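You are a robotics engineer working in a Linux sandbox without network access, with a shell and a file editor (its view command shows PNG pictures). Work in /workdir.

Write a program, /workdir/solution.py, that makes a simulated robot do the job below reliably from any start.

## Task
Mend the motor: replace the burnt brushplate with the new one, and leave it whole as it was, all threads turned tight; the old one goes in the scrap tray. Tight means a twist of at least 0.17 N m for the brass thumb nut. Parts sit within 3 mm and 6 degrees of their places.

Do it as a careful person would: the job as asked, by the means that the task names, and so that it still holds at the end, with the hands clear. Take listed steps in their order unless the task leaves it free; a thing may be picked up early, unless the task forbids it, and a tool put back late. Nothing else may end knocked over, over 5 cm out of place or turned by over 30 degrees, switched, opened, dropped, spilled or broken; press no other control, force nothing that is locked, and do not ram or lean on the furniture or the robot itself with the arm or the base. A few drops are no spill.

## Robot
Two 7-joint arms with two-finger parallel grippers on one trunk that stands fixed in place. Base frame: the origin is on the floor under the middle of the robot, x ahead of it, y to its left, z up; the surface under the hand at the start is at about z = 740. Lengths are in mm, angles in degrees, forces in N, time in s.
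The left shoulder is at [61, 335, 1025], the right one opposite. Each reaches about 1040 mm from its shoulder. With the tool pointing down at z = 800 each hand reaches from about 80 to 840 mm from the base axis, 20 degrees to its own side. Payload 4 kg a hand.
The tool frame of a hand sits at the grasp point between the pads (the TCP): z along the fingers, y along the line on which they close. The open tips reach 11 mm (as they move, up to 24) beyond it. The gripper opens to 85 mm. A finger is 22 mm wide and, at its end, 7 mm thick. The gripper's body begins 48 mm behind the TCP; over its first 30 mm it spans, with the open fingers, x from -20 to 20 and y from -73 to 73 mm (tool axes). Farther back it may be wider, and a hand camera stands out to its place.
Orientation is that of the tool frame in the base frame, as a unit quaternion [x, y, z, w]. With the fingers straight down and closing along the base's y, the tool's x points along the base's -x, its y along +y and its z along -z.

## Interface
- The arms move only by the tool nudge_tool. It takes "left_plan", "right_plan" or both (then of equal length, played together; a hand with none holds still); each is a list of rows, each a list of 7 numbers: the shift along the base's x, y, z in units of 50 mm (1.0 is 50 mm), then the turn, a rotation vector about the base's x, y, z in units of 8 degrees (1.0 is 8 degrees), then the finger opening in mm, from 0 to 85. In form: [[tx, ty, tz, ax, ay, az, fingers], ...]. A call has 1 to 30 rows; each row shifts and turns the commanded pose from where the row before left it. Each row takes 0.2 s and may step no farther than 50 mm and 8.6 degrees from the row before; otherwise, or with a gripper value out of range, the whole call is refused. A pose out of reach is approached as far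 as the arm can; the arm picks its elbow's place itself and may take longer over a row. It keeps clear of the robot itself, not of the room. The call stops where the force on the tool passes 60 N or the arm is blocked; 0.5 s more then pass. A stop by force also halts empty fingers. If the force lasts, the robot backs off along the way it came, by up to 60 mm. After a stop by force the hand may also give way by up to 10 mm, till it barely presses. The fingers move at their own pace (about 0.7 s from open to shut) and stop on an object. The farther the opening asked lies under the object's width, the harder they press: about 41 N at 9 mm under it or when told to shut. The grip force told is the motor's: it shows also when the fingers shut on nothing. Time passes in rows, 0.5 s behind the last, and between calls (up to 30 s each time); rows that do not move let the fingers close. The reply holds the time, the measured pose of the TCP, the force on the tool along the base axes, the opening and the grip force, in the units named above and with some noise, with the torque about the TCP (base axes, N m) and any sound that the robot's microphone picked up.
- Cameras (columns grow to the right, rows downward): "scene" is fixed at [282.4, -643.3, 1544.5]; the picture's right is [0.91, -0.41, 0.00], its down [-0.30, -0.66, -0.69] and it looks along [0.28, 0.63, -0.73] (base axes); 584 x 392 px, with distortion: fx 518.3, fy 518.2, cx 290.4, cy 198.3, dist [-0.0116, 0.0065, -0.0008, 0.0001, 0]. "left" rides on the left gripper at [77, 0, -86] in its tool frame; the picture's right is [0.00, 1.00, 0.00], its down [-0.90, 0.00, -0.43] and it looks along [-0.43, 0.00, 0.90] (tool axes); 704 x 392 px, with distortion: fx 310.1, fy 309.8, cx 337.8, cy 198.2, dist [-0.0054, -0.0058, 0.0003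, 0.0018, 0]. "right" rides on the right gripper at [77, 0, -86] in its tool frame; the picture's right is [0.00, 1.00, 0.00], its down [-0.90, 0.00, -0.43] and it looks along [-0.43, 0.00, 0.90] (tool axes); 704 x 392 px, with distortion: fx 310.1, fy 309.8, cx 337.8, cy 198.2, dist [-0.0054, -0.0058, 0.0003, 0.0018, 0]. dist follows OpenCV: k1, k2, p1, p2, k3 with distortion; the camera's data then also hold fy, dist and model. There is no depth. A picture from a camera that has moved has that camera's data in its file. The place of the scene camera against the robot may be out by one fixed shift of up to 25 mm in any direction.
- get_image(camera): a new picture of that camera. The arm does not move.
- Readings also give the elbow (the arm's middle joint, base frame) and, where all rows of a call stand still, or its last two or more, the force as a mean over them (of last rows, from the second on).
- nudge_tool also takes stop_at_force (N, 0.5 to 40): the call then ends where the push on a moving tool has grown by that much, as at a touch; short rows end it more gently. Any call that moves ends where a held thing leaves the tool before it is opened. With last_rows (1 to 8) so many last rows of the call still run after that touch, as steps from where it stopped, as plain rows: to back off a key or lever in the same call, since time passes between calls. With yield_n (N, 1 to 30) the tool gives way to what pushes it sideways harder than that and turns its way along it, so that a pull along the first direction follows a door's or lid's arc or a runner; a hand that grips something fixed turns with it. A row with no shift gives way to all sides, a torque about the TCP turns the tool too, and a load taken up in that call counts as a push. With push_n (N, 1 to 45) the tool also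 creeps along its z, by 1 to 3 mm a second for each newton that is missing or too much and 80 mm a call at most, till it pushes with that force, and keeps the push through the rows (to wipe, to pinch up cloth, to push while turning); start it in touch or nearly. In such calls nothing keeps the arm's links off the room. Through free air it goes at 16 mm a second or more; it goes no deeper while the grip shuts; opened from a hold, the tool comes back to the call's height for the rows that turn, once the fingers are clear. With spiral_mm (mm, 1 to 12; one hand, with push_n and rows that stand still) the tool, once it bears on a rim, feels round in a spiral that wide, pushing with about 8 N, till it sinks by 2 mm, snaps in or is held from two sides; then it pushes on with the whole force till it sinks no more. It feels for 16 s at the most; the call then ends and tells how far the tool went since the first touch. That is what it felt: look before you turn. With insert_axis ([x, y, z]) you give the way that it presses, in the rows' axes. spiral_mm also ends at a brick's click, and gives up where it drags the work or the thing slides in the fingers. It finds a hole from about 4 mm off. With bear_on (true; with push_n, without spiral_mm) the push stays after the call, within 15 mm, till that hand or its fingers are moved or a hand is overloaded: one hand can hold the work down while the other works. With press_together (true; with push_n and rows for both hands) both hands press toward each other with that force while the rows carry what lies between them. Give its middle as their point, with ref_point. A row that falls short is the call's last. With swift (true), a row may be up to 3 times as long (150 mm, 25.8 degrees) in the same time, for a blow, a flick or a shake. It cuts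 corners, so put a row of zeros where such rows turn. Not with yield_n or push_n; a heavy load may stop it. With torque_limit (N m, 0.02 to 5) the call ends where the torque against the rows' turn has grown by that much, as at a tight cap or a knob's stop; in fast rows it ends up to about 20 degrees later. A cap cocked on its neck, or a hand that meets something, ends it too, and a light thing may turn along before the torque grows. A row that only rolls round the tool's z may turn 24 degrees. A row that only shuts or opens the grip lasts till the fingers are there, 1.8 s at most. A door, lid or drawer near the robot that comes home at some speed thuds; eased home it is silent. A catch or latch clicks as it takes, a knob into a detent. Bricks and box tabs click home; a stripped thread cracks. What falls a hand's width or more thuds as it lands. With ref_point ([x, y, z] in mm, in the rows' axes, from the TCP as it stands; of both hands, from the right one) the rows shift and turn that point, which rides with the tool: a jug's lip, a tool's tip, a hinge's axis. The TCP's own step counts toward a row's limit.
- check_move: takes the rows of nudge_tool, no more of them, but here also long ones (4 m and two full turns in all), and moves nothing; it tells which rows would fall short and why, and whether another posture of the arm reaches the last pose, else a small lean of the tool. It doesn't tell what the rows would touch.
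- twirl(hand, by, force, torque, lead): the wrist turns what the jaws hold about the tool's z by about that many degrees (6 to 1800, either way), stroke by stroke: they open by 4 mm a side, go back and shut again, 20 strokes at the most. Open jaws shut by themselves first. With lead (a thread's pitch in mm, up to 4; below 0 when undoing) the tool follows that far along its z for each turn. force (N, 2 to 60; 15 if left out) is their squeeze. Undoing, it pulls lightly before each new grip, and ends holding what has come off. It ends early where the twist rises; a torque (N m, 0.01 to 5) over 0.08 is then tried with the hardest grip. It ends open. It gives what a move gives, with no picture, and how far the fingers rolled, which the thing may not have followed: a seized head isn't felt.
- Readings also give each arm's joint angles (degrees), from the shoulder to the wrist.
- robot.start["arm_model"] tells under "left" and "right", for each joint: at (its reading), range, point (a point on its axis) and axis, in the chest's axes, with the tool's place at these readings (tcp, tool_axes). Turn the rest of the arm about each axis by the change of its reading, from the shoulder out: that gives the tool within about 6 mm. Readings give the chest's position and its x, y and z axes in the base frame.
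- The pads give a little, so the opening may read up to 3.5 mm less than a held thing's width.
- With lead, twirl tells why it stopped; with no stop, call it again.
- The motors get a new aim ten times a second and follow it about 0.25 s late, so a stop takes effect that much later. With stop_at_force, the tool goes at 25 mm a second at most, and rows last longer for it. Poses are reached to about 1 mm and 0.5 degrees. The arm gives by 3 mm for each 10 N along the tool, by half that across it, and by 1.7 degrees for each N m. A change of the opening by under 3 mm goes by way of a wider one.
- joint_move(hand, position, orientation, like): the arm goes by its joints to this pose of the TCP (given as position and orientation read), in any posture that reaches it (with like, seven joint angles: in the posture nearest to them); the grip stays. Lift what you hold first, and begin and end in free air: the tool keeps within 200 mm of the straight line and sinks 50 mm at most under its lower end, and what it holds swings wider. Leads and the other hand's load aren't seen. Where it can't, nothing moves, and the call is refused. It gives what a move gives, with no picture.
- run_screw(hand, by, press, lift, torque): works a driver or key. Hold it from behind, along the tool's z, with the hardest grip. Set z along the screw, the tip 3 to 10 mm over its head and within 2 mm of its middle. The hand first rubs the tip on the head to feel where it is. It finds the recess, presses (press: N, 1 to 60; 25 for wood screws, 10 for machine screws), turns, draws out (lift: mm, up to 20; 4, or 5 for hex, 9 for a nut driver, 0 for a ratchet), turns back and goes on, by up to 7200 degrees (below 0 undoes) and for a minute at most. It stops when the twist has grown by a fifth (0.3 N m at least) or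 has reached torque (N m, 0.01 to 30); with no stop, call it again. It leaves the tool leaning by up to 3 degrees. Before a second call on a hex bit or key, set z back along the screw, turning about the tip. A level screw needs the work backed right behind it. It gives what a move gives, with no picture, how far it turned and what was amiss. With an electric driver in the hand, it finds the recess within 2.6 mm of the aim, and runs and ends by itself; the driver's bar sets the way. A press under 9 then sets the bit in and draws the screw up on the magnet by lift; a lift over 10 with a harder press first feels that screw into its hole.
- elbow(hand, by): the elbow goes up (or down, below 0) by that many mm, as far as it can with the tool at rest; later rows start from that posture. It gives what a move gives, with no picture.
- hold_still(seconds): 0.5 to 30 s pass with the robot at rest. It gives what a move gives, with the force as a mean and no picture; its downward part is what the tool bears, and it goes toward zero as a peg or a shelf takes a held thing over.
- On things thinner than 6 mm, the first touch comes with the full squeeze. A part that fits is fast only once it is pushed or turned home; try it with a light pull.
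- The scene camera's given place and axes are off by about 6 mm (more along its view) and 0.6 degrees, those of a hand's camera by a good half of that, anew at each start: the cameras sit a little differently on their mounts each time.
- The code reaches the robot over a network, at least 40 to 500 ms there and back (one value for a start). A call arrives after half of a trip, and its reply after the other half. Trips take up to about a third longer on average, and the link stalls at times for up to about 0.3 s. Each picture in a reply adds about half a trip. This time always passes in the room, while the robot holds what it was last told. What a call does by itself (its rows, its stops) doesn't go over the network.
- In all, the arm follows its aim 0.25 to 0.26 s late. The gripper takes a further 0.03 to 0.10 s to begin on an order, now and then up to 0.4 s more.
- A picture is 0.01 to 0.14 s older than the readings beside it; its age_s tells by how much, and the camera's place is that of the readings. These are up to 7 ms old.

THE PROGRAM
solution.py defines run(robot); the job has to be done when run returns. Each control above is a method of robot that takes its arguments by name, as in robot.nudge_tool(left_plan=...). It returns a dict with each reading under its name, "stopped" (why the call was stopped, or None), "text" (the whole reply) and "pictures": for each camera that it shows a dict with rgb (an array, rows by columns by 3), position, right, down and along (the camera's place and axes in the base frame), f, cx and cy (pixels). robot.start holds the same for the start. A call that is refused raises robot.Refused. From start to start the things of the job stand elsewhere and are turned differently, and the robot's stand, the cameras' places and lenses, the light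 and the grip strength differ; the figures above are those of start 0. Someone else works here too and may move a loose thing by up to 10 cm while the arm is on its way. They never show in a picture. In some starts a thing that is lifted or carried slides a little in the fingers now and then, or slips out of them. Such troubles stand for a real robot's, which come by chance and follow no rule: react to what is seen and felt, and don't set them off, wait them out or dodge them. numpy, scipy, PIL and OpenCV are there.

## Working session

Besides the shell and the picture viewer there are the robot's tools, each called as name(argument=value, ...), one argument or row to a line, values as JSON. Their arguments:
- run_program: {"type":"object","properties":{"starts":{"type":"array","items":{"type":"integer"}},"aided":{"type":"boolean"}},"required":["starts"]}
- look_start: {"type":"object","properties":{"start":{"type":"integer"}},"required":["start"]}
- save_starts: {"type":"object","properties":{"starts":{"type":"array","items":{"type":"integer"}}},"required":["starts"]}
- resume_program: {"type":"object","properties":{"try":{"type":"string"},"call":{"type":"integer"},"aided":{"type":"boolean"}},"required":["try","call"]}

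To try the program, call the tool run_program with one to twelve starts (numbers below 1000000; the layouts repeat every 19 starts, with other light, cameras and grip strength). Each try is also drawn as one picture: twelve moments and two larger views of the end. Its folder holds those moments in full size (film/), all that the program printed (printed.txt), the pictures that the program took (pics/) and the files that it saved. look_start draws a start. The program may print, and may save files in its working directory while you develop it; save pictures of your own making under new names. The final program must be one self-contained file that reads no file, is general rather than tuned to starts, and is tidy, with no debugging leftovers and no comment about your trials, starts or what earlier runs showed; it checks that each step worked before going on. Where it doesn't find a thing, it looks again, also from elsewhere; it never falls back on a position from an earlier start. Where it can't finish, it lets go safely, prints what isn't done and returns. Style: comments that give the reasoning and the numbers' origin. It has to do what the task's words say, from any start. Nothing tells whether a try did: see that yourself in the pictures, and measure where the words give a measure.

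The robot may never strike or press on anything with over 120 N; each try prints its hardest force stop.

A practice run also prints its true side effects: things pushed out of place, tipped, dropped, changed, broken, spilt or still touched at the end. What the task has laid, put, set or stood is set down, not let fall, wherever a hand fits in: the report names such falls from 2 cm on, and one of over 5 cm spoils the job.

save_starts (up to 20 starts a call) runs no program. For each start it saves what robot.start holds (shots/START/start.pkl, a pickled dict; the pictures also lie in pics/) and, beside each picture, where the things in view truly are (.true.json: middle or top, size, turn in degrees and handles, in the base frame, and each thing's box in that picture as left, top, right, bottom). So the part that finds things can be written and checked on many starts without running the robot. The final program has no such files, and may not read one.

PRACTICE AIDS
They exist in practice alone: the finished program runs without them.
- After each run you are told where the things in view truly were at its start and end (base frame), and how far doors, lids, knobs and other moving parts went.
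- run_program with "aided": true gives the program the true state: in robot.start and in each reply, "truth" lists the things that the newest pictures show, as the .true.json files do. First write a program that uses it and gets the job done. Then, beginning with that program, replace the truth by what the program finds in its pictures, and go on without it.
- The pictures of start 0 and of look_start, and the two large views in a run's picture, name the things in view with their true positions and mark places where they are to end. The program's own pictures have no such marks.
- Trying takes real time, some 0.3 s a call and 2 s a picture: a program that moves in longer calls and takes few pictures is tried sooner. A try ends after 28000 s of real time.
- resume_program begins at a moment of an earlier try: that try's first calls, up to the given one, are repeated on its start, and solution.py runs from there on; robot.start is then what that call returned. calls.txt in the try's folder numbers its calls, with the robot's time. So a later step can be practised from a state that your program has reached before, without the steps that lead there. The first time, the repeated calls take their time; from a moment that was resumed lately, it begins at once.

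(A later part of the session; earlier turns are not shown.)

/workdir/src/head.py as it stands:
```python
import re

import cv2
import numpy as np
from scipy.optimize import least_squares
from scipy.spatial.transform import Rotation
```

```bash
cd /workdir && cat src/parts.py src/dev.py build.sh
```

```text
# -------------------------------------------------------------------------- parts
# Sizes were measured in the hand camera's pictures and by touch. Each part's own frame is
# as it sits in the motor: the studs on y, the plate's red block on -x.

STUDS = (-38.0, 38.0)
BOSS_TOP, NUT_TOP, STUD_TOP = 110.6, 123.0, 107.0      # over the table
PITCH = 1.0                                            # of the studs' thread


def rectangle(direction, inner, outer, half_width, z):
    out, side = heading(direction), half_width * heading(direction + 90)
    corners = [r * out + s * side + up(z) for r, s in ((inner, -1), (outer, -1), (outer, 1), (inner, 1))]
    return list(zip(corners, corners[1:] + corners[:1]))


def ring_points(radius, z):
    return np.array([radius * heading(a) + up(z) for a in range(0, 360, 15)])


NUT = Shape([(0, 0, 7.0, 0, 14.8), (0, 0, 12.25, 14.8, 26)], [(0, 0, 3.18, 26), (0, 0, 3.18, 0)])
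COVER = Shape([(0, 0, 50.45, 0, 24.7), (0, 0, 17.7, 24.7, 38.6)], [(0, y, 3.5, 24.7) for y in STUDS])
DISC = Shape([(0, 0, 31, 0, 1.4), (0, 0, 9.9, 1.4, 10)], [(0, 0, 5.8, 10)])
PLATE = Shape([(0, 0, 44.0, 0, 3.3)], [(0, 0, 15, 3.3)] + [(0, y, 3.4, 3.3) for y in STUDS],
              [line for a in (45, 135, 225, 315) for line in rectangle(a, 17.7, 34, 6.2, 15)]
              + rectangle(180, 31, 41, 8, 12))
BODY = Shape([(0, 0, 50, 0, 72)])


class Part:
    """What all loose parts share. The class attributes of each kind are:
    rim (radius and height of its plainest circle), face (points of its main colour), tints,
    width (between the pads), opening (to get round it), hold (TCP over its underside),
    grips (yaws of the hand against its own), seat (its underside over the table, in the
    motor) and entry (how far over its seat it meets the studs or the shaft)."""

    def __init__(self, name, pose, home=None):
        self.name, self.pose, self.home = name, pose, home
        self.held = None        # its pose in the tool frame while it is held

    def coloured(self, view, pose):
        colours = view.colours(pose(self.face))
        return len(colours) >= 8 and np.any([has_tint(colours, tint) for tint in self.tints], axis=0).mean() > 0.45

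    def turned(self, view, origin):
        """The pose at this place, with the yaw that the picture shows."""
        return Pose(origin, yaw=self.pose.yaw)

    def search(self, view, near, span, others=()):
        """The part's pose, if it stands on the level of `near` within `span` of it, or None."""
        radius, z = self.rim
        fits = []
        for centre in view.circles(near + up(z), span, radius):
            if self.coloured(view, Pose(centre - up(z))):
                fits.append(view.fit(self.shape, self.turned(view, centre - up(z)), [3, 3, 0, 0, 0, self.yaw_slack], others))
        pose, support = max(fits, key=lambda found: found[1], default=(None, 0.0))
        return pose if support >= self.least_support else None

    def is_home(self):
        return np.linalg.norm(self.pose.origin - self.home.origin) < 2.5 and self.pose.tilt < 4


class Nut(Part):
    shape, rim, face, tints = NUT, (12.25, 26), ring_points(8, 26), ('brass', 'glare')
    # The fingertips stay 1.5 mm over the cover's boss, which they sweep across.
    width, opening, hold, grips = 24.5, 38.0, 39.0, range(0, 360, 30)
    seat, entry, yaw_slack, least_support = 97.0, 10.0, 0, 0.5


class Cover(Part):
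    shape, rim, face, tints = COVER, (50.45, 24.7), ring_points(30, 24.7), ('grey',)
    # Held by the boss, the fingers square to the studs: both holes then stay in view.
    width, opening, hold, grips = 36.0, 54.0, 50.3, (-90, 90)
    seat, entry, yaw_slack, least_support = 72.0, 14.0, 4, 0.45

    def turned(self, view, origin):
        yaws = self.pose.yaw + np.arange(-90, 90, 1.5)
        holes = np.array([[origin + y * heading(a + 90) + up(24.7) for y in STUDS] for a in yaws])
        pixels = view.project(holes)
        dark = np.where(view.shows(pixels), sample(view.colour, pixels).mean(-1), 0.8).sum(1)
        return Pose(origin, yaw=yaws[cv2.blur(dark[:, None], (1, 3)).argmin()])


class Disc(Part):
    shape, rim, face, tints = DISC, (31.0, 1.4), ring_points(22, 1.4), ('cream',)
    width, opening, hold, grips = 20.0, 36.0, 26.5, (-90, 90)
    seat, entry, yaw_slack, least_support = 90.0, 17.0, 0, 0.5


class Plate(Part):
    shape, rim, face, tints = PLATE, (44.0, 3.3), ring_points(40.5, 3.3), ('orange',)
    # Held by the outer faces of two opposite brush holders.
    width, opening, hold, grips = 68.0, 80.0, 22.0, (-135, -45, 45, 135)
    seat, entry, yaw_slack, least_support = 75.0, 32.0, 5, 0.45

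    def turned(self, view, origin):
        yaws = np.arange(0, 360, 3.0)
        block = np.array([[origin - 36 * heading(a + b) + up(12) for b in (-9, -3, 3, 9)] for a in yaws])
        colours = sample(view.colour, view.project(block))
        redness = np.minimum(colours[..., 0] / np.maximum(colours[..., 1], 0.02), 2.6) * (colours[..., 2] > 0.7 * colours[..., 1])
        return Pose(origin, yaw=yaws[redness.sum(1).argmax()])


class BurntPlate(Plate):
    tints, least_support = ('black',), 0.25


# ======================= practice harness (not part of the final program)
import pickle, sys, functools, traceback
np.set_printoptions(suppress=True, precision=1, linewidth=200)
LOG = open('log.txt', 'w', buffering=1)
DEV = dict(job=None, n=0, calls=0, t=0, truth=None, depth=0)
def log(*a): print(f"[{DEV['calls']:3} {DEV['t']:6.1f}]", ' ' * DEV['depth'], *a, file=LOG)
KEY = {'nut': 13, 'cover': 19.5, 'disc': 5, 'new': 7.5, 'burnt': 7.5}
def truth_of(part, pose):
    key = [k for k in KEY if k in part.name][0]
    c = [t for t in DEV['truth'] or [] if key in t['name'] and 'centre' in t]
    if not c or pose is None: return f'{part.name}: est {None if pose is None else pose.origin} truth {[(t["centre"], t["yaw"], t["tilt"]) for t in c]}'
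    mid = pose(up(KEY[key])); t = min(c, key=lambda t: np.linalg.norm(mid - t['centre']))
    return f"{part.name}: err {mid - t['centre']} yaw {0 if key in ('nut',) else wrap(pose.yaw - t['yaw'] - 90):.1f} tilt {pose.tilt:.1f} | true {t['centre']} {t['yaw']} {t['tilt']}"
class Spy:
    def __init__(s, robot): s.r = robot; s.start = robot.start; s.Refused = robot.Refused; s.state = robot.start
    def __getattr__(s, name):
        def call(**k):
            DEV['calls'] += 1
            o = getattr(s.r, name)(**k)
            if name == 'get_image':
                job = DEV['job']; arm = [a for a in job.arms if a.name == k['camera']]
                DEV['truth'] = o.get('truth'); DEV['n'] += 1
                p = dict(o['pictures'][k['camera']]); p['png'] = cv2.imencode('.png', p.pop('rgb'))[1]
                fr = [f.name for f in traceback.extract_stack() if f.name not in ('look', 'call', 'wrapped', '<lambda>')]
                pickle.dump(dict(pictures={k['camera']: p}, truth=o.get('truth'), state={a: b for a, b in arm[0].reply.items() if a not in ('pictures', 'truth', 'arm_model')},
                                 fix=arm[0].mount_fix, shift=np.mean(arm[0].shifts, 0), table=job.table, motor=job.motor and (job.motor.origin, job.motor.yaw),
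                                 parts=[(q.name, q.pose and (q.pose.origin, q.pose.turn.as_quat()), q.held and (q.held.origin, q.held.turn.as_quat())) for q in job.parts]),
                            open(f"p{DEV['calls']:03}_{fr[-1]}.pkl", 'wb'))
                log('picture', fr[-1])
            elif name != 'check_move':
                DEV['t'] = o['time']; h = 'left' if 'left_plan' in k or k.get('hand') == 'left' else 'right'
                e = angles_of(Rotation.from_quat(o[h + '_orientation']))
                extra = [l for l in o['text'].split('\n') if not l.startswith(('left_', 'right_', 'chest', 'time', 'left joints', 'right joints'))]
                log(name[:5], h[0], len(k.get(h + '_plan', [])), {a: b for a, b in k.items() if 'plan' not in a} or '', np.array(o[h + '_position']), e, 'F', o[h + '_wrist_force'], 'T', o[h + '_ft_torque'], 'gap', o[h + '_finger_gap'], o[h + '_grip_force'], 'J7', o[h + '_joint angles'][6], *[x.split('; the comm')[0] for x in extra])
            return o
        return call
def trace(name, after=None):
    f = getattr(Job, name)
    @functools.wraps(f)
    def wrapped(self, *a, **k):
        part = [x for x in a if isinstance(x, Part)]
        log('>', name, *[x.name for x in part]); DEV['depth'] += 1
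        try:
            r = f(self, *a, **k)
        except Trouble as t:
            log('TROUBLE', t); raise
        finally:
            DEV['depth'] -= 1
        if after: log('<', name, after(self, a, part[0] if part else None, r))
        return r
    setattr(Job, name, wrapped)
for n in 'grip lift take set_down thread undo screw_on tighten recover release scrap install calibrate_on'.split(): trace(n)
trace('find_motor', lambda j, a, p, r: (j.motor.origin, j.motor.yaw))
trace('measure_motor', lambda j, a, p, r: (np.round(j.motor.origin, 2).tolist(), round(j.motor.yaw, 2), np.round(j.worker.mount_fix, 2).tolist(), j.worker.name))
trace('list_parts', lambda j, a, p, r: (j.new.pose and j.new.pose.origin, j.tray and j.tray.origin))
for n in ('sight', 'park', 'hunt'): trace(n, lambda j, a, p, r: truth_of(p, p.pose))
trace('measure_hold', lambda j, a, p, r: f"held {p.held.origin} {angles_of(p.held.turn)} " + truth_of(p, Pose(a[0].position, a[0].orientation) * p.held))
trace('in_seat', lambda j, a, p, r: (bool(r), truth_of(p, p.home)))
trace('free_spot', lambda j, a, p, r: r)
trace('find_tray', lambda j, a, p, r: (j.tray.origin, [t.get('top') for t in DEV['truth'] or [] if 'tray' in t['name']]))
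def run(robot):
    job = DEV['job'] = Job(Spy(robot)); job.run()
    print('calls', DEV['calls'], 'pictures', DEV['n'])
#!/bin/bash
cd /workdir
cat src/head.py src/arm.py <(echo; echo) src/vision.py <(echo; echo) src/parts.py <(echo; echo) src/job.py > final.py
if [ "$1" = final ]; then cp final.py solution.py; else cat final.py src/dev.py $1 > solution.py; fi
python3 -m py_compile solution.py && wc -l solution.py
```

```bash
cd /workdir && sed -n 1,330p src/job.py
```

```text
# ---------------------------------------------------------------------------- job

TRAVEL = 170.0      # TCP over the table: any held part then passes 8 mm over the motor
TRAY_FLOOR, TRAY_HALF = 4.0, 70.0


class Job:
    def __init__(self, robot):
        self.robot = robot
        self.arms = [Arm(robot, 'left'), Arm(robot, 'right')]
        self.table = 740.0      # as the task gives it; a touch on the motor refines it
        self.views = [arm.view(robot.start['pictures'][arm.name]) for arm in self.arms]
        self.scene = View(robot.start['pictures']['scene'])
        self.active = self.worker = self.motor = self.tray = None
        self.new = Plate('new brushplate', None)
        self.parts, self.bad_spots = [], []

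    # ---- getting about

    def use(self, arm):
        """Only one arm is over the work at a time; the other waits high at its own side."""
        if self.active is not arm:
            for other in self.arms:
                if other is not arm:
                    self.stand_back(other)
            self.active = arm
        return arm

    def stand_back(self, arm):
        aside = np.array([380.0, 400.0 * arm.side, self.table + 300])
        if np.linalg.norm(arm.aim - aside) > 10:
            self.rise(arm)
            arm.go(aside, arm.easy_yaw(aside), opening=85.0)

    def rise(self, arm):
        if arm.aim[2] < self.table + TRAVEL - 2:
            arm.go(arm.within_reach(at_height(arm.aim, self.table + TRAVEL)), step=30)

    def travel(self, arm, point, yaw, opening=None):
        """To travel height over a point."""
        self.rise(arm)
        arm.go(arm.within_reach(at_height(point, max(point[2], self.table + TRAVEL))), yaw, opening=opening)

    def approach(self, arm, point, yaw, opening=None):
        """To a point below travel height: directly if that is a small move, else from above."""
        if flat_distance(arm.aim, point) > 25 or abs(yaw - arm.yaw) > 15:
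            self.travel(arm, point, yaw, opening)
        arm.go(point, yaw, opening=opening, step=30)

    def look(self, arm):
        self.views = self.views[-9:] + [arm.look()]
        return self.views[-1]

    def reaches(self, arm, point, height):
        return arm.spare_reach(at_height(point, self.table + height)) >= 0

    def arm_for(self, point):
        """The working arm if it can look at and handle a thing there, else the nearer one."""
        if self.reaches(self.worker, point, 75):
            return self.worker
        return max(self.arms, key=lambda arm: arm.spare_reach(at_height(point, self.table + 75)))

    def obstacles(self, but=None):
        """What stands on the table, as (place, radius, top)."""
        things = [(self.motor.origin, 53, self.table + NUT_TOP + 6), (self.motor.origin, 82, self.table + 8)]
        things += [(self.motor([62, y, 0]), 22, self.table + 68) for y in (-40, 0, 40)]      # the bracket
        things += [(part.pose.origin, part.shape.radius, part.pose.origin[2] + part.shape.height)
                   for part in self.parts if part is not but and part.pose is not None and part.held is None]
        return things

    def cramp(self, tool, opening, but=None):
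        """How badly the hand would crowd the things about it; 0 with 15 mm to spare all round."""
        half = opening / 2
        balls = np.array([(0, side * y, z, r) for side in (-1, 1) for y, z, r in
                          ((half + 4, 10, 12), (half + 16, -22, 17), (53, -63, 22))]
                         + [(0, 0, -70, 32), (0, 0, -115, 48), (0, 0, -175, 48), (77, 0, -100, 34)])
        centres, radii = tool(balls[:, :3]), balls[:, 3]
        total = 0.0
        for place, radius, top in self.obstacles(but):
            aside = np.maximum(np.linalg.norm(centres[:, :2] - place[:2], axis=1) - radius, 0)
            total += max(0.0, 15 - (np.hypot(aside, np.maximum(centres[:, 2] - top, 0)) - radii).min())
        # The leaflet leans back from about 120 mm behind the motor, if it stands there at all.
        behind = centres[:, 0] + radii - (self.motor.origin[0] + 120 + 0.45 * (centres[:, 2] - self.table))
        return total + 0.3 * max(0.0, behind.max() + 15)

    def choose_yaw(self, arm, part, tcp, yaws):
        """Of the headings that the wrist can take, the one with room, with the camera on the
        robot's side (no glare from there), and with little turning."""
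        yaws = [y for y in (arm.unwound(yaw, tcp) for yaw in yaws) if y is not None]
        if not yaws:
            raise Trouble(f'the wrist cannot turn to the {part.name}')
        on_motor = flat_distance(tcp, self.motor.origin) < 45
        return min(yaws, key=lambda yaw: 0.05 * abs(wrap(yaw)) + 0.01 * abs(yaw - arm.yaw) + (
            0 if on_motor else self.cramp(Pose(tcp, attitude(yaw)), part.opening, part)))

    # ---- finding things

    def find_nut_pair(self, view, near, span):
        """Two brass rings on the motor's top, as far apart as its studs: right one first."""
        probe = Nut('nut', Pose(near))
        seat = at_height(near, self.table + Nut.seat)
        nuts = [view.fit(NUT, Pose(centre - up(26)), [3, 3, 5, 0, 0, 0])
                for centre in view.circles(seat + up(26), span, 12.25, count=10)
                if probe.coloured(view, Pose(centre - up(26)))]
        pairs = [(first + second, a, b) for a, first in nuts for b, second in nuts
                 if min(first, second) > 0.55 and b.origin[1] > a.origin[1] and abs(flat_distance(a.origin, b.origin) - 76) < 9]
        return max(pairs, key=lambda pair: pair[0])[1:] if pairs else None

    def find_motor(self):
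        """Blue patches are the candidates, the nearest first: the leaflet behind shows blue too."""
        middle = np.array([600, 0, self.table + 6])
        places = sorted((patch.mean(0) for view in self.views + [self.scene]
                         for patch in view.patches(middle, 400, 'blue', 700)), key=lambda place: place[0])
        places += [np.array([x, y, self.table]) for x in (560, 680) for y in (0, 170, -170)]
        tried = []
        for place in places:
            if any(flat_distance(place, other) < 60 for other in tried):
                continue
            tried.append(place)
            arm = self.use(max(self.arms, key=lambda a: a.spare_reach(at_height(place, self.table + TRAVEL))))
            # High enough to pass over the leaflet, which is 265 mm tall.
            lookout = arm.within_reach(at_height(place, self.table + 290) - [40, 0, 0])
            arm.go(lookout, arm.easy_yaw(lookout))
            pair = self.find_nut_pair(self.look(arm), place, 140)
            if pair:
                right, left = (nut.origin for nut in pair)
                self.motor = Pose(at_height((right + left) / 2, self.table), yaw=bearing(left - right) - 90)
                return
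        raise Trouble('the motor was not found')

    def choose_worker(self):
        """One arm does all the work on the motor. It has to reach both studs, and is best the one
        that also reaches the tray and the new plate, so that these need no handing over."""
        for view in self.views:
            self.note_tray(view, self.motor.origin, 450)
            self.new.pose = self.new.pose or self.glimpse(view, self.new, self.motor.origin, 450)

        def merit(arm):
            spare = min(arm.spare_reach(self.motor([0, y, TRAVEL])) for y in STUDS)
            things = sum(self.reaches(arm, pose.origin, 100) for pose in (self.tray, self.new.pose) if pose)
            return min(spare, 10), things, spare

        return max(self.arms, key=merit)

    def measure_motor(self):
        """Looks at the two nuts from all sides, which calibrates the camera and places the studs,
        and touches the cover's boss for the height."""
        arm = self.worker = self.use(self.choose_worker())
        views, sightings, middles = [], [], []
        for height, turn in ((215, 0), (165, 0), (165, 90), (165, 180), (165, 270)):
            point = arm.within_reach(self.motor(up(height)))
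            arm.go(point, arm.unwound(arm.side * turn, point) if turn else arm.easy_yaw(point), opening=85.0)
            view = self.look(arm)
            pair = self.find_nut_pair(view, self.motor.origin, 60)
            if pair:
                views.append(view)
                sightings.append(view.project(np.array([nut(up(26)) for nut in pair])))
                middles.append((pair[0].origin + pair[1].origin) / 2)
        if len(views) < 4:
            raise Trouble('the nuts were not seen from all sides')
        boss = at_height(np.mean(middles, axis=0), self.table + BOSS_TOP)
        arm.go(boss + up(tip_reach(0) + 20), opening=0.0)
        arm.rest(3)
        if not arm.feel(boss + up(tip_reach(0) - 12), 3.0, step=1.5):
            raise Trouble("the cover's boss was not felt")
        self.table = arm.position[2] - tip_reach(0) - BOSS_TOP
        marks = np.array([[0, y, NUT_TOP] for y in STUDS])
        self.motor = arm.calibrate(views, sightings, marks, Pose(at_height(boss, self.table), yaw=self.motor.yaw))
        arm.go(arm.aim + up(20))

    def list_parts(self):
        def in_motor(kind, name, y=0.0):
            home = self.motor * Pose([0, y, kind.seat])
            return kind(name, home, home)

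        self.nuts = [in_motor(Nut, name, y) for name, y in zip(('right nut', 'left nut'), STUDS)]
        self.cover, self.disc = in_motor(Cover, 'cover'), in_motor(Disc, 'insulating disc')
        self.old = in_motor(BurntPlate, 'burnt brushplate')
        self.new.home = self.old.home
        self.parts = [*self.nuts, self.cover, self.disc, self.old, self.new]

    def glimpse(self, view, part, near, span):
        """The part's pose if this picture shows it on the table (or in the tray)."""
        hidden_by = [(BODY, self.motor)]
        if part.pose is None:
            part.pose = Pose(near)
            found = self.glimpse(view, part, near, span)
            part.pose = None
            return found
        found = part.search(view, at_height(near, self.table), span, hidden_by)
        if found and self.tray is not None and flat_distance(found.origin, self.tray.origin) < TRAY_HALF - 5:
            found = part.search(view, at_height(found.origin, self.table + TRAY_FLOOR), 10, hidden_by)
        return found

    def note_tray(self, view, near, span):
        """Takes the tray's place from a red square of its size that shows whole."""
        for patch in view.patches(at_height(near, self.table + 16), span, 'red', 5000):
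            centre, sides, turn = cv2.minAreaRect(patch[:, :2].astype(np.float32))
            if min(sides) > 2 * TRAY_HALF - 10 and max(sides) < 2 * TRAY_HALF + 22:
                self.tray = Pose([*centre, self.table + TRAY_FLOOR], yaw=turn)
                return True
        return False

    def lookouts(self, near):
        """Arms and points from which to search: over the last known place, then all over the bench."""
        places = [near] + sorted((self.motor([x, y, 0]) for x in (-190, 0) for y in (-290, -130, 130, 290)),
                                 key=lambda place: flat_distance(place, near))
        for place in places:
            arm = self.arm_for(place)
            point = arm.within_reach(at_height(place, self.table + 235) - [25, 0, 0])
            self.travel(self.use(arm), point, arm.easy_yaw(point), 85.0)
            yield self.look(arm), place

    def hunt(self, part):
        """Searches for a part that is not where it was last seen."""
        for view, place in self.lookouts(part.pose.origin if part.pose else self.motor([-60, 180, 0])):
            found = self.in_seat(view, part) or self.glimpse(view, part, place, 260)
            if found and not any(other is not part and other.shape is part.shape and other.pose is not None
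                                 and other.tints == part.tints
                                 and np.linalg.norm(other.pose.origin - found.origin) < 12 for other in self.parts):
                part.pose = found
                return
        raise Trouble(f'the {part.name} was not found')

    def in_seat(self, view, part):
        """The part's home pose, if the picture shows it sitting there."""
        if not part.coloured(view, part.home):
            return None
        if isinstance(part, BurntPlate):        # black on black: only its red block shows well
            for turn in (0, 180):
                home = part.home * Pose([0, 0, 0], yaw=turn)
                if has_tint(view.colours(home(ring_points(2.5, 12) - [36, 0, 0])), 'red').sum() > 12:
                    return home
            return None
        pose, support = view.fit(part.shape, part.home, [2, 2, 3, 0, 0, 0], reaches=(3, 2, 2))
        shift = pose.origin - part.home.origin
        return part.home if support > 0.45 and np.hypot(*shift[:2]) < 2.0 and abs(shift[2]) < 2.0 else None

    def calibrate_on(self, arm, plate):
        """The helping arm's camera is calibrated on a plate's stud holes."""
        marks = np.array([[0, y, plate.rim[1]] for y in STUDS])
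        views, sightings = [], []
        for turn in (0, 110, 220):
            point = arm.within_reach(plate.pose.origin + up(TRAVEL - 15))
            self.approach(arm, point, arm.easy_yaw(point), 85.0) if not turn else arm.go(point, arm.easy_yaw(point) + arm.side * turn)
            view = self.look(arm)
            found = self.glimpse(view, plate, plate.pose.origin, 25)
            if found:
                views.append(view)
                sightings.append(view.project(view.fit(PLATE, found, [2, 2, 6, 0, 0, 2])[0](marks)))
        if len(views) < 3:
            self.hunt(plate)
            raise Trouble(f'the {plate.name} was not seen from all sides')
        plate.pose = arm.calibrate(views, sightings, marks, plate.pose)

    def free_spot(self, part, arms):
        """A bare place on the table in front of the motor that these arms reach."""
        radius = part.shape.radius
        things = [(p.pose.origin, p.shape.radius) for p in self.parts if p is not part and p.pose is not None]
        things += [(spot, 20) for spot in self.bad_spots] + [(self.motor.origin, 75)]
        things += [(self.tray.origin, TRAY_HALF * 1.35)] if self.tray else []
        rated = []
        for x in range(-250, -59, 10):
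            for y in range(-240, 241, 10):
                spot = self.motor([x, y, 0])
                room = min(flat_distance(spot, place) - size - radius for place, size in things)
                if room > 25 and all(self.reaches(arm, spot, TRAVEL) for arm in arms):
                    # Room for the open fingers matters most, then a short way.
                    rated.append((flat_distance(spot, self.motor.origin) - 4 * min(room, 55), x, y))
        for _, x, y in sorted(rated):
            if self.is_bare(self.motor([x, y, 0]), radius + 12):
                return self.motor([x, y, 0])
        raise Trouble(f'there is no free place for the {part.name}')

    def is_bare(self, spot, radius):
        """By the newest picture that shows the place: plain grey, without edges."""
        for view in reversed(self.views):
            points, colour, shown = view.plan(spot, radius, 3.0)
            inside = np.linalg.norm(points - spot, axis=-1) <= radius
            hidden = BODY.hides(points[inside] - self.motor.origin - up(50), view.eye - self.motor.origin - up(50), 5.0)
            if shown[inside].all() and not hidden.any():
                slope = np.hypot(*np.gradient(colour.mean(-1)))[inside]
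                return has_tint(colour[inside], 'grey').mean() > 0.98 and slope.max() < 0.05
        return False

    # ---- handling

    def sight(self, arm, part, onward):
        """Brings the hand over the part, turned for the grip, and measures it from there."""
        for _ in range(4):
            grips = [g for g in part.grips if onward is None or arm.unwound(onward.yaw + g, onward.origin) is not None]
            yaw = self.choose_yaw(arm, part, part.pose(up(part.hold)), [part.pose.yaw + g for g in grips])
            point = arm.within_reach(part.pose(up(part.shape.height + 50)))
            self.approach(arm, point, yaw, 85.0)
            view = self.look(arm)
            if part.is_home():
                found = self.in_seat(view, part)
            else:
                found = self.glimpse(view, part, part.pose.origin, 2 * part.shape.radius)
            if found is None:
                self.hunt(part)
                raise Trouble(f'the {part.name} is not where it was')
            moved = flat_distance(found.origin, part.pose.origin) > 8 or abs(wrap(found.yaw - part.pose.yaw, 180)) > 10
            yaw += wrap(found.yaw - part.pose.yaw, 180)
            flipped = abs(wrap(found.yaw - part.pose.yaw)) > 90
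            part.pose = found
            if not moved and not flipped:
                return yaw
        raise Trouble(f'the {part.name} does not lie still')

    def grip(self, arm, part, yaw):
        """Goes down round the part and shuts the fingers on it."""
        tcp = part.pose(up(part.hold))
        arm.go(tcp + up(part.shape.height + tip_reach(part.opening) + 6 - part.hold), yaw, opening=part.opening, step=20)
        arm.rest(2)
        if arm.feel(tcp, 6.0, step=4.0) and arm.position[2] > tcp[2] + 1.5:
            raise Trouble(f'the fingers met something on the way down to the {part.name}')
        arm.rest(1, opening=0.0)
        arm.rest(2)
        if abs(arm.gap - part.width + 0.5) > 3.0:
            raise Trouble(f'the fingers shut to {arm.gap:.0f} mm on the {part.name}')
        part.held = Pose(arm.position, arm.orientation).inverse() * part.pose
        part.held.origin[1] = 0.0       # the fingers centre it
        arm.load = part

    def lift(self, arm, part):
        """Straight up, slowly till the part is off the studs or the table."""
        clear = part.entry + 4 if flat_distance(arm.aim, self.motor.origin) < 45 else 10
        top = part.pose(up(part.hold + clear))[2]
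        if arm.aim[2] < top and arm.feel(at_height(arm.aim, top), 20.0, step=4.0):
```

```bash
cd /workdir && sed -n 331,760p src/job.py
```

```text
            raise Trouble(f'the {part.name} does not come up')
        self.rise(arm)
        self.check_hold(arm, part)

    def check_hold(self, arm, part):
        if arm.gap < part.width - 4:
            raise Trouble(f'the {part.name} has slipped out of the fingers')

    def take(self, arm, part, onward=None):
        """Picks a part up, with a grip that also suits the pose it is to take."""
        self.use(arm)
        if not arm.calibrated:
            self.calibrate_on(arm, part)
        self.grip(arm, part, self.sight(arm, part, onward))
        self.lift(arm, part)

    def measure_hold(self, arm, part):
        """Sees how the part sits in the fingers now."""
        self.check_hold(arm, part)
        view = arm.look()
        guess = view.tool * part.held
        level, support = view.fit(part.shape, guess, [2, 2, 0, 0, 0, part.yaw_slack / 2])
        free = [view.fit(part.shape, guess.nudged([*view.tool.turn.apply([x, 0, z]), 0, 0, 0]),
                         [3, 3, 3, 3, 3, part.yaw_slack / 2], reaches=(7, 5, 3, 2, 2))
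                for x, z in ((0, 0), (-4, 0), (4, 0), (0, 5))]
        pose, free_support = max(free, key=lambda found: found[1])
        # Height and tilt are seen less well than they are kept by the fingers: only a clear change counts.
        change = np.degrees((pose.turn * level.turn.inv()).magnitude())
        if abs(pose.origin[2] - level.origin[2]) < 1.2 and change < 2.5 or free_support < support + 0.03:
            pose, free_support = level, support
        if free_support < 0.8 * part.least_support:
            raise Trouble(f'the {part.name} is not seen in the fingers')
        part.held = view.tool.inverse() * pose

    def tool_for(self, arm, part, place, yaw):
        """TCP and angles that give the held part this pose; `yaw` is near the hand's yaw there."""
        tool = place * part.held.inverse()
        angles = angles_of(tool.turn)
        angles[0] = yaw + wrap(angles[0] - yaw)
        return tool.origin, angles

    def turned_with(self, part, origin, yaw):
        """The level pose that the held part has at a place when the hand has this yaw."""
        return Pose(origin, yaw=(Pose(origin, attitude(yaw)) * part.held).yaw)

    def release(self, arm, part, pose):
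        arm.rest(1, opening=part.opening)
        arm.rest(1)
        part.pose, part.held, arm.load = pose, None, None
        arm.go(arm.aim - arm.orientation.apply([0, 0, part.shape.height + tip_reach(part.opening) + 6 - part.hold]), step=8)

    def set_down(self, arm, part, spot):
        """Stands the held part on a level place and lets go once that bears it."""
        yaw = self.choose_yaw(arm, part, spot + up(part.hold), arm.yaw + np.arange(0, 360, 15))
        self.travel(arm, spot, yaw)
        self.measure_hold(arm, part)
        place = self.turned_with(part, spot, yaw)
        tcp, angles = self.tool_for(arm, part, place, yaw)
        arm.go(tcp + up(46), *angles, step=30)
        if not (arm.feel(tcp + up(4), 4.0, step=5.0) or arm.feel(tcp - up(5), 2.5, step=1.0)) or arm.position[2] > tcp[2] + 6:
            self.bad_spots.append(spot)
            self.rise(arm)
            raise Trouble(f'the {part.name} found no footing at the height of the table')
        self.check_hold(arm, part)
        self.release(arm, part, place)

    def park(self, arm, part, arms=None):
        """Sets the held part aside and sees that it lies there."""
        for _ in range(3):
            count = len(self.bad_spots)
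            try:
                self.set_down(arm, part, self.free_spot(part, arms or [arm]))
                break
            except Trouble:
                if len(self.bad_spots) == count:
                    raise
        else:
            raise Trouble(f'the {part.name} could not be set down')
        arm.go(arm.aim + up(25), opening=85.0)
        found = self.glimpse(self.look(arm), part, part.pose.origin, 30)
        if found:
            part.pose = found
        else:
            self.hunt(part)

    def thread(self, arm, part, home, yaw, sink):
        """Lowers the held part over the studs or the shaft, to `sink` mm over its seat. The holes
        leave about a millimetre of play, so misses are followed by tries a millimetre aside."""
        tries = [(0, 0)] * 2 + [(r, a) for r, count in ((1.1, 6), (2.1, 10)) for a in np.arange(count) * 360 / count]
        self.travel(arm, home.origin, yaw)
        for number, (aside, direction) in enumerate(tries):
            if number in (0, 1, 5, 9, 13):
                self.measure_hold(arm, part)
            tcp, angles = self.tool_for(arm, part, home.nudged([*aside * heading(direction), 0, 0, 0]), yaw)
            arm.go(tcp + up(part.entry + 6), *angles, step=10)
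            arm.feel(tcp + up(max(part.entry - 5, sink - 1)), 4.0, step=1.5)
            if arm.position[2] - tcp[2] < part.entry - 2.5:
                break
            arm.go(arm.aim + up(4), step=4)
        else:
            raise Trouble(f'the {part.name} does not go on')
        for force in (7.0, 9.0, 12.0, 15.0):
            if arm.position[2] - tcp[2] < sink + 1.0 and force > 7:
                return
            arm.feel(at_height(arm.aim, tcp[2] + sink - 2.5), force, step=2.0)
            self.check_hold(arm, part)
            if arm.position[2] - tcp[2] >= sink + 1.0:
                # It rubs: give way to the side push (the arm yields 0.15 mm a newton).
                arm.rest(3)
                arm.go(arm.aim + np.clip(0.2 * arm.read('wrist_force') * [1, 1, 0], -0.8, 0.8) + up(0.5))
        if arm.position[2] - tcp[2] > sink + 2.0:
            raise Trouble(f'the {part.name} stops short of its seat')

    # ---- the nuts

    def stroke(self, arm, to_yaw, pull=0.0, step=24.0, **options):
        """Turns a gripped nut, following its thread and pulling by `pull` mm more."""
        count = int(np.ceil(abs(to_yaw - arm.yaw) / step))
        poses = [(arm.aim + up(PITCH * turn / 360 + pull * min(1.0, k / 2)), arm.angles + [turn, 0, 0], 0.0)
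                 for k, turn in enumerate(np.linspace(0, to_yaw - arm.yaw, count + 1))][1:]
        return arm.play(poses + poses[-1:] * 2, **options)

    def regrip(self, arm, nut, yaw, tcp):
        """Opens, turns the empty hand back and grips the nut again."""
        arm.rest(1, opening=nut.opening)
        count = int(np.ceil(abs(yaw - arm.yaw) / 24))
        start, angles = arm.aim, arm.angles
        poses = [(start + (tcp - start) * k, angles + (np.array([yaw, 0, 0]) - angles) * k, nut.opening)
                 for k in np.arange(1, count + 1) / count]
        stopped = arm.play(poses + [(*poses[-1][:2], 0.0)])
        if stopped:
            raise Trouble(f'turning back round the {nut.name}: {stopped}')
        if abs(arm.gap - nut.width) > 3.5:
            raise Trouble(f'the {nut.name} is not between the fingers')

    def undo(self, nut):
        """Unscrews a nut. It leaves the thread only if it is pulled meanwhile, so the hand leads
        the thread by 3 mm (some 5 N); it is off when that pull is gone and it comes up freely."""
        arm = self.worker
        tcp = nut.home(up(nut.hold))
        low, high = arm.yaw_range(tcp)
        low = high - 312
        self.approach(arm, arm.within_reach(tcp + up(20)), low, nut.opening)
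        self.grip(arm, nut, low)
        turned = 0.0
        for number in range(12):
            if number:
                self.regrip(arm, nut, low, tcp + up(PITCH * min(turned / 360, 6.0)))
            stopped = self.stroke(arm, high, pull=3.0)
            turned += arm.yaw - low
            if stopped:
                raise Trouble(f'undoing the {nut.name}: {stopped}')
            if (arm.read('wrist_force')[2] > -2.0 or turned > 6 * 360) and turned > 3 * 360:
                if not arm.feel(tcp + up(nut.entry + 4), 4.0, step=1.5):
                    self.rise(arm)
                    return
        raise Trouble(f'the {nut.name} does not come off')

    def screw_on(self, nut):
        """Sets a nut on its stud, runs it down and tightens it."""
        arm = self.worker
        tcp = nut.home(up(nut.hold))
        low, high = arm.yaw_range(tcp)
        low = high - 312
        self.thread(arm, nut, self.turned_with(nut, nut.home.origin, high), high, sink=6.0)
        turned = 0.0
        for number in range(11):
            if number:
                self.regrip(arm, nut, high, tcp + up(max(0.0, 6.0 - PITCH * turned / 360)))
            stopped = self.stroke(arm, low, pull=-0.8 if number == 0 else 0.0, torque_limit=0.22)
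            turned += high - arm.yaw
            nut.pose = nut.home
            if stopped and turned > 5 * 360:
                break
        else:
            raise Trouble(f'the {nut.name} does not draw tight')
        self.tighten(arm, nut)
        self.release(arm, nut, nut.home)

    def tighten(self, arm, nut):
        low, high = arm.yaw_range(arm.aim)
        self.regrip(arm, nut, (low + high) / 2 + 60, nut.home(up(nut.hold)))
        arm.reply = self.robot.twirl(hand=arm.name, by=90, force=40, torque=0.3, lead=PITCH)
        arm.adopt_reading()

    # ---- the steps

    def recover(self):
        """After trouble: what is still held is set down, and the hand goes up open."""
        arm = self.active
        part = arm.load
        if part is not None and arm.gap >= part.width - 4:
            self.lift(arm, part)
            self.park(arm, part)
        elif part is not None:
            part.held = arm.load = None
        if arm.opening < 30:
            arm.rest(1, opening=min(85.0, max(30.0, arm.gap + 12)))
        self.rise(arm)

    def remove_nut(self, nut):
        if nut.is_home():
            self.undo(nut)
            self.park(self.worker, nut)

    def remove(self, part):
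        if part.is_home():
            self.take(self.worker, part)
            self.park(self.worker, part)

    def find_tray(self, arm):
        """Looks at the tray past the held plate, from one side of it or the other."""
        near = self.tray.origin if self.tray else self.motor([0, -240, 0])
        for side, back in ((1, 0), (-1, 0), (1, 110), (-1, 110), (1, -110)):
            yaw = arm.easy_yaw(near)
            point = at_height(near, self.table + 200) + side * 190 * heading(yaw + 90) - back * heading(yaw)
            point = arm.within_reach(point)
            self.travel(arm, point, arm.easy_yaw(point))
            if self.note_tray(self.look(arm), near, 260):
                return
        raise Trouble('the scrap tray was not found')

    def in_tray(self, part):
        return np.abs(self.tray.inverse()(part.pose.origin)[:2]).max() < TRAY_HALF - 42 if self.tray else False

    def scrap(self):
        plate = self.old
        for _ in range(3):
            if self.in_tray(plate):
                return
            first = self.worker if plate.is_home() else self.arm_for(plate.pose.origin)
            last = self.arm_for(self.tray.origin) if self.tray else first
            if not plate.is_home() and self.reaches(last, plate.pose.origin, 75):
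                first = last
            self.take(first, plate)
            if plate.is_home():
                self.new.home = plate.pose      # the new one goes in the same way round
            if first is last:
                self.find_tray(first)
            if not self.reaches(first, self.tray.origin, 75):
                self.park(first, plate, self.arms)
                continue
            self.set_down(first, plate, self.tray.origin)
            self.rise(first)
            view = self.look(first)
            self.note_tray(view, self.tray.origin, 150)
            found = self.glimpse(view, plate, plate.pose.origin, 40)
            if found:
                plate.pose = found
            else:
                self.hunt(plate)
        if not self.in_tray(plate):
            raise Trouble('the burnt brushplate is not in the tray')

    def fetch(self, part, onward=None):
        """Gets a part into the working hand, by way of the other one if it lies out of reach."""
        if part.pose is None:
            self.hunt(part)
        if self.arm_for(part.pose.origin) is not self.worker:
            helper = self.arm_for(part.pose.origin)
            self.take(helper, part)
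            self.park(helper, part, self.arms)
        self.take(self.worker, part, onward)

    def install(self, part):
        arm = self.worker
        if part.pose is not None and part.is_home():
            return
        self.fetch(part, part.home)
        yaw = arm.unwound(angles_of((part.home * part.held.inverse()).turn)[0], part.home.origin)
        if yaw is None:
            raise Trouble(f'the wrist cannot turn the {part.name} to its place')
        self.thread(arm, part, part.home, yaw, sink=0.0)
        self.release(arm, part, part.home)
        arm.go(arm.within_reach(part.home(up(part.shape.height + 50))), opening=85.0)
        if not self.in_seat(self.look(arm), part):
            raise Trouble(f'the {part.name} is not seen in its seat')

    def refit_nut(self, nut):
        self.fetch(nut)
        self.screw_on(nut)

    def steps(self):
        yield 'find the motor', self.find_motor
        yield 'measure the motor', self.measure_motor
        self.list_parts()
        for nut in self.nuts:
            yield f'take off the {nut.name}', lambda: self.remove_nut(nut)
        for part in (self.cover, self.disc):
            yield f'take off the {part.name}', lambda: self.remove(part)
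        yield 'put the burnt brushplate in the scrap tray', self.scrap
        for part in (self.new, self.disc, self.cover):
            yield f'fit the {part.name}', lambda: self.install(part)
        for nut in self.nuts:
            yield f'screw on the {nut.name}', lambda: self.refit_nut(nut)

    def run(self):
        for name, step in self.steps():
            for attempt in range(5):
                try:
                    if attempt:
                        self.recover()
                    step()
                    break
                except (Trouble, self.robot.Refused) as trouble:
                    print(f'{name}: {trouble}')
            else:
                print(f'Not done: {name}, and what follows it.')
                break
        for arm in self.arms:
            self.stand_back(arm)


def run(robot):
    Job(robot).run()
```

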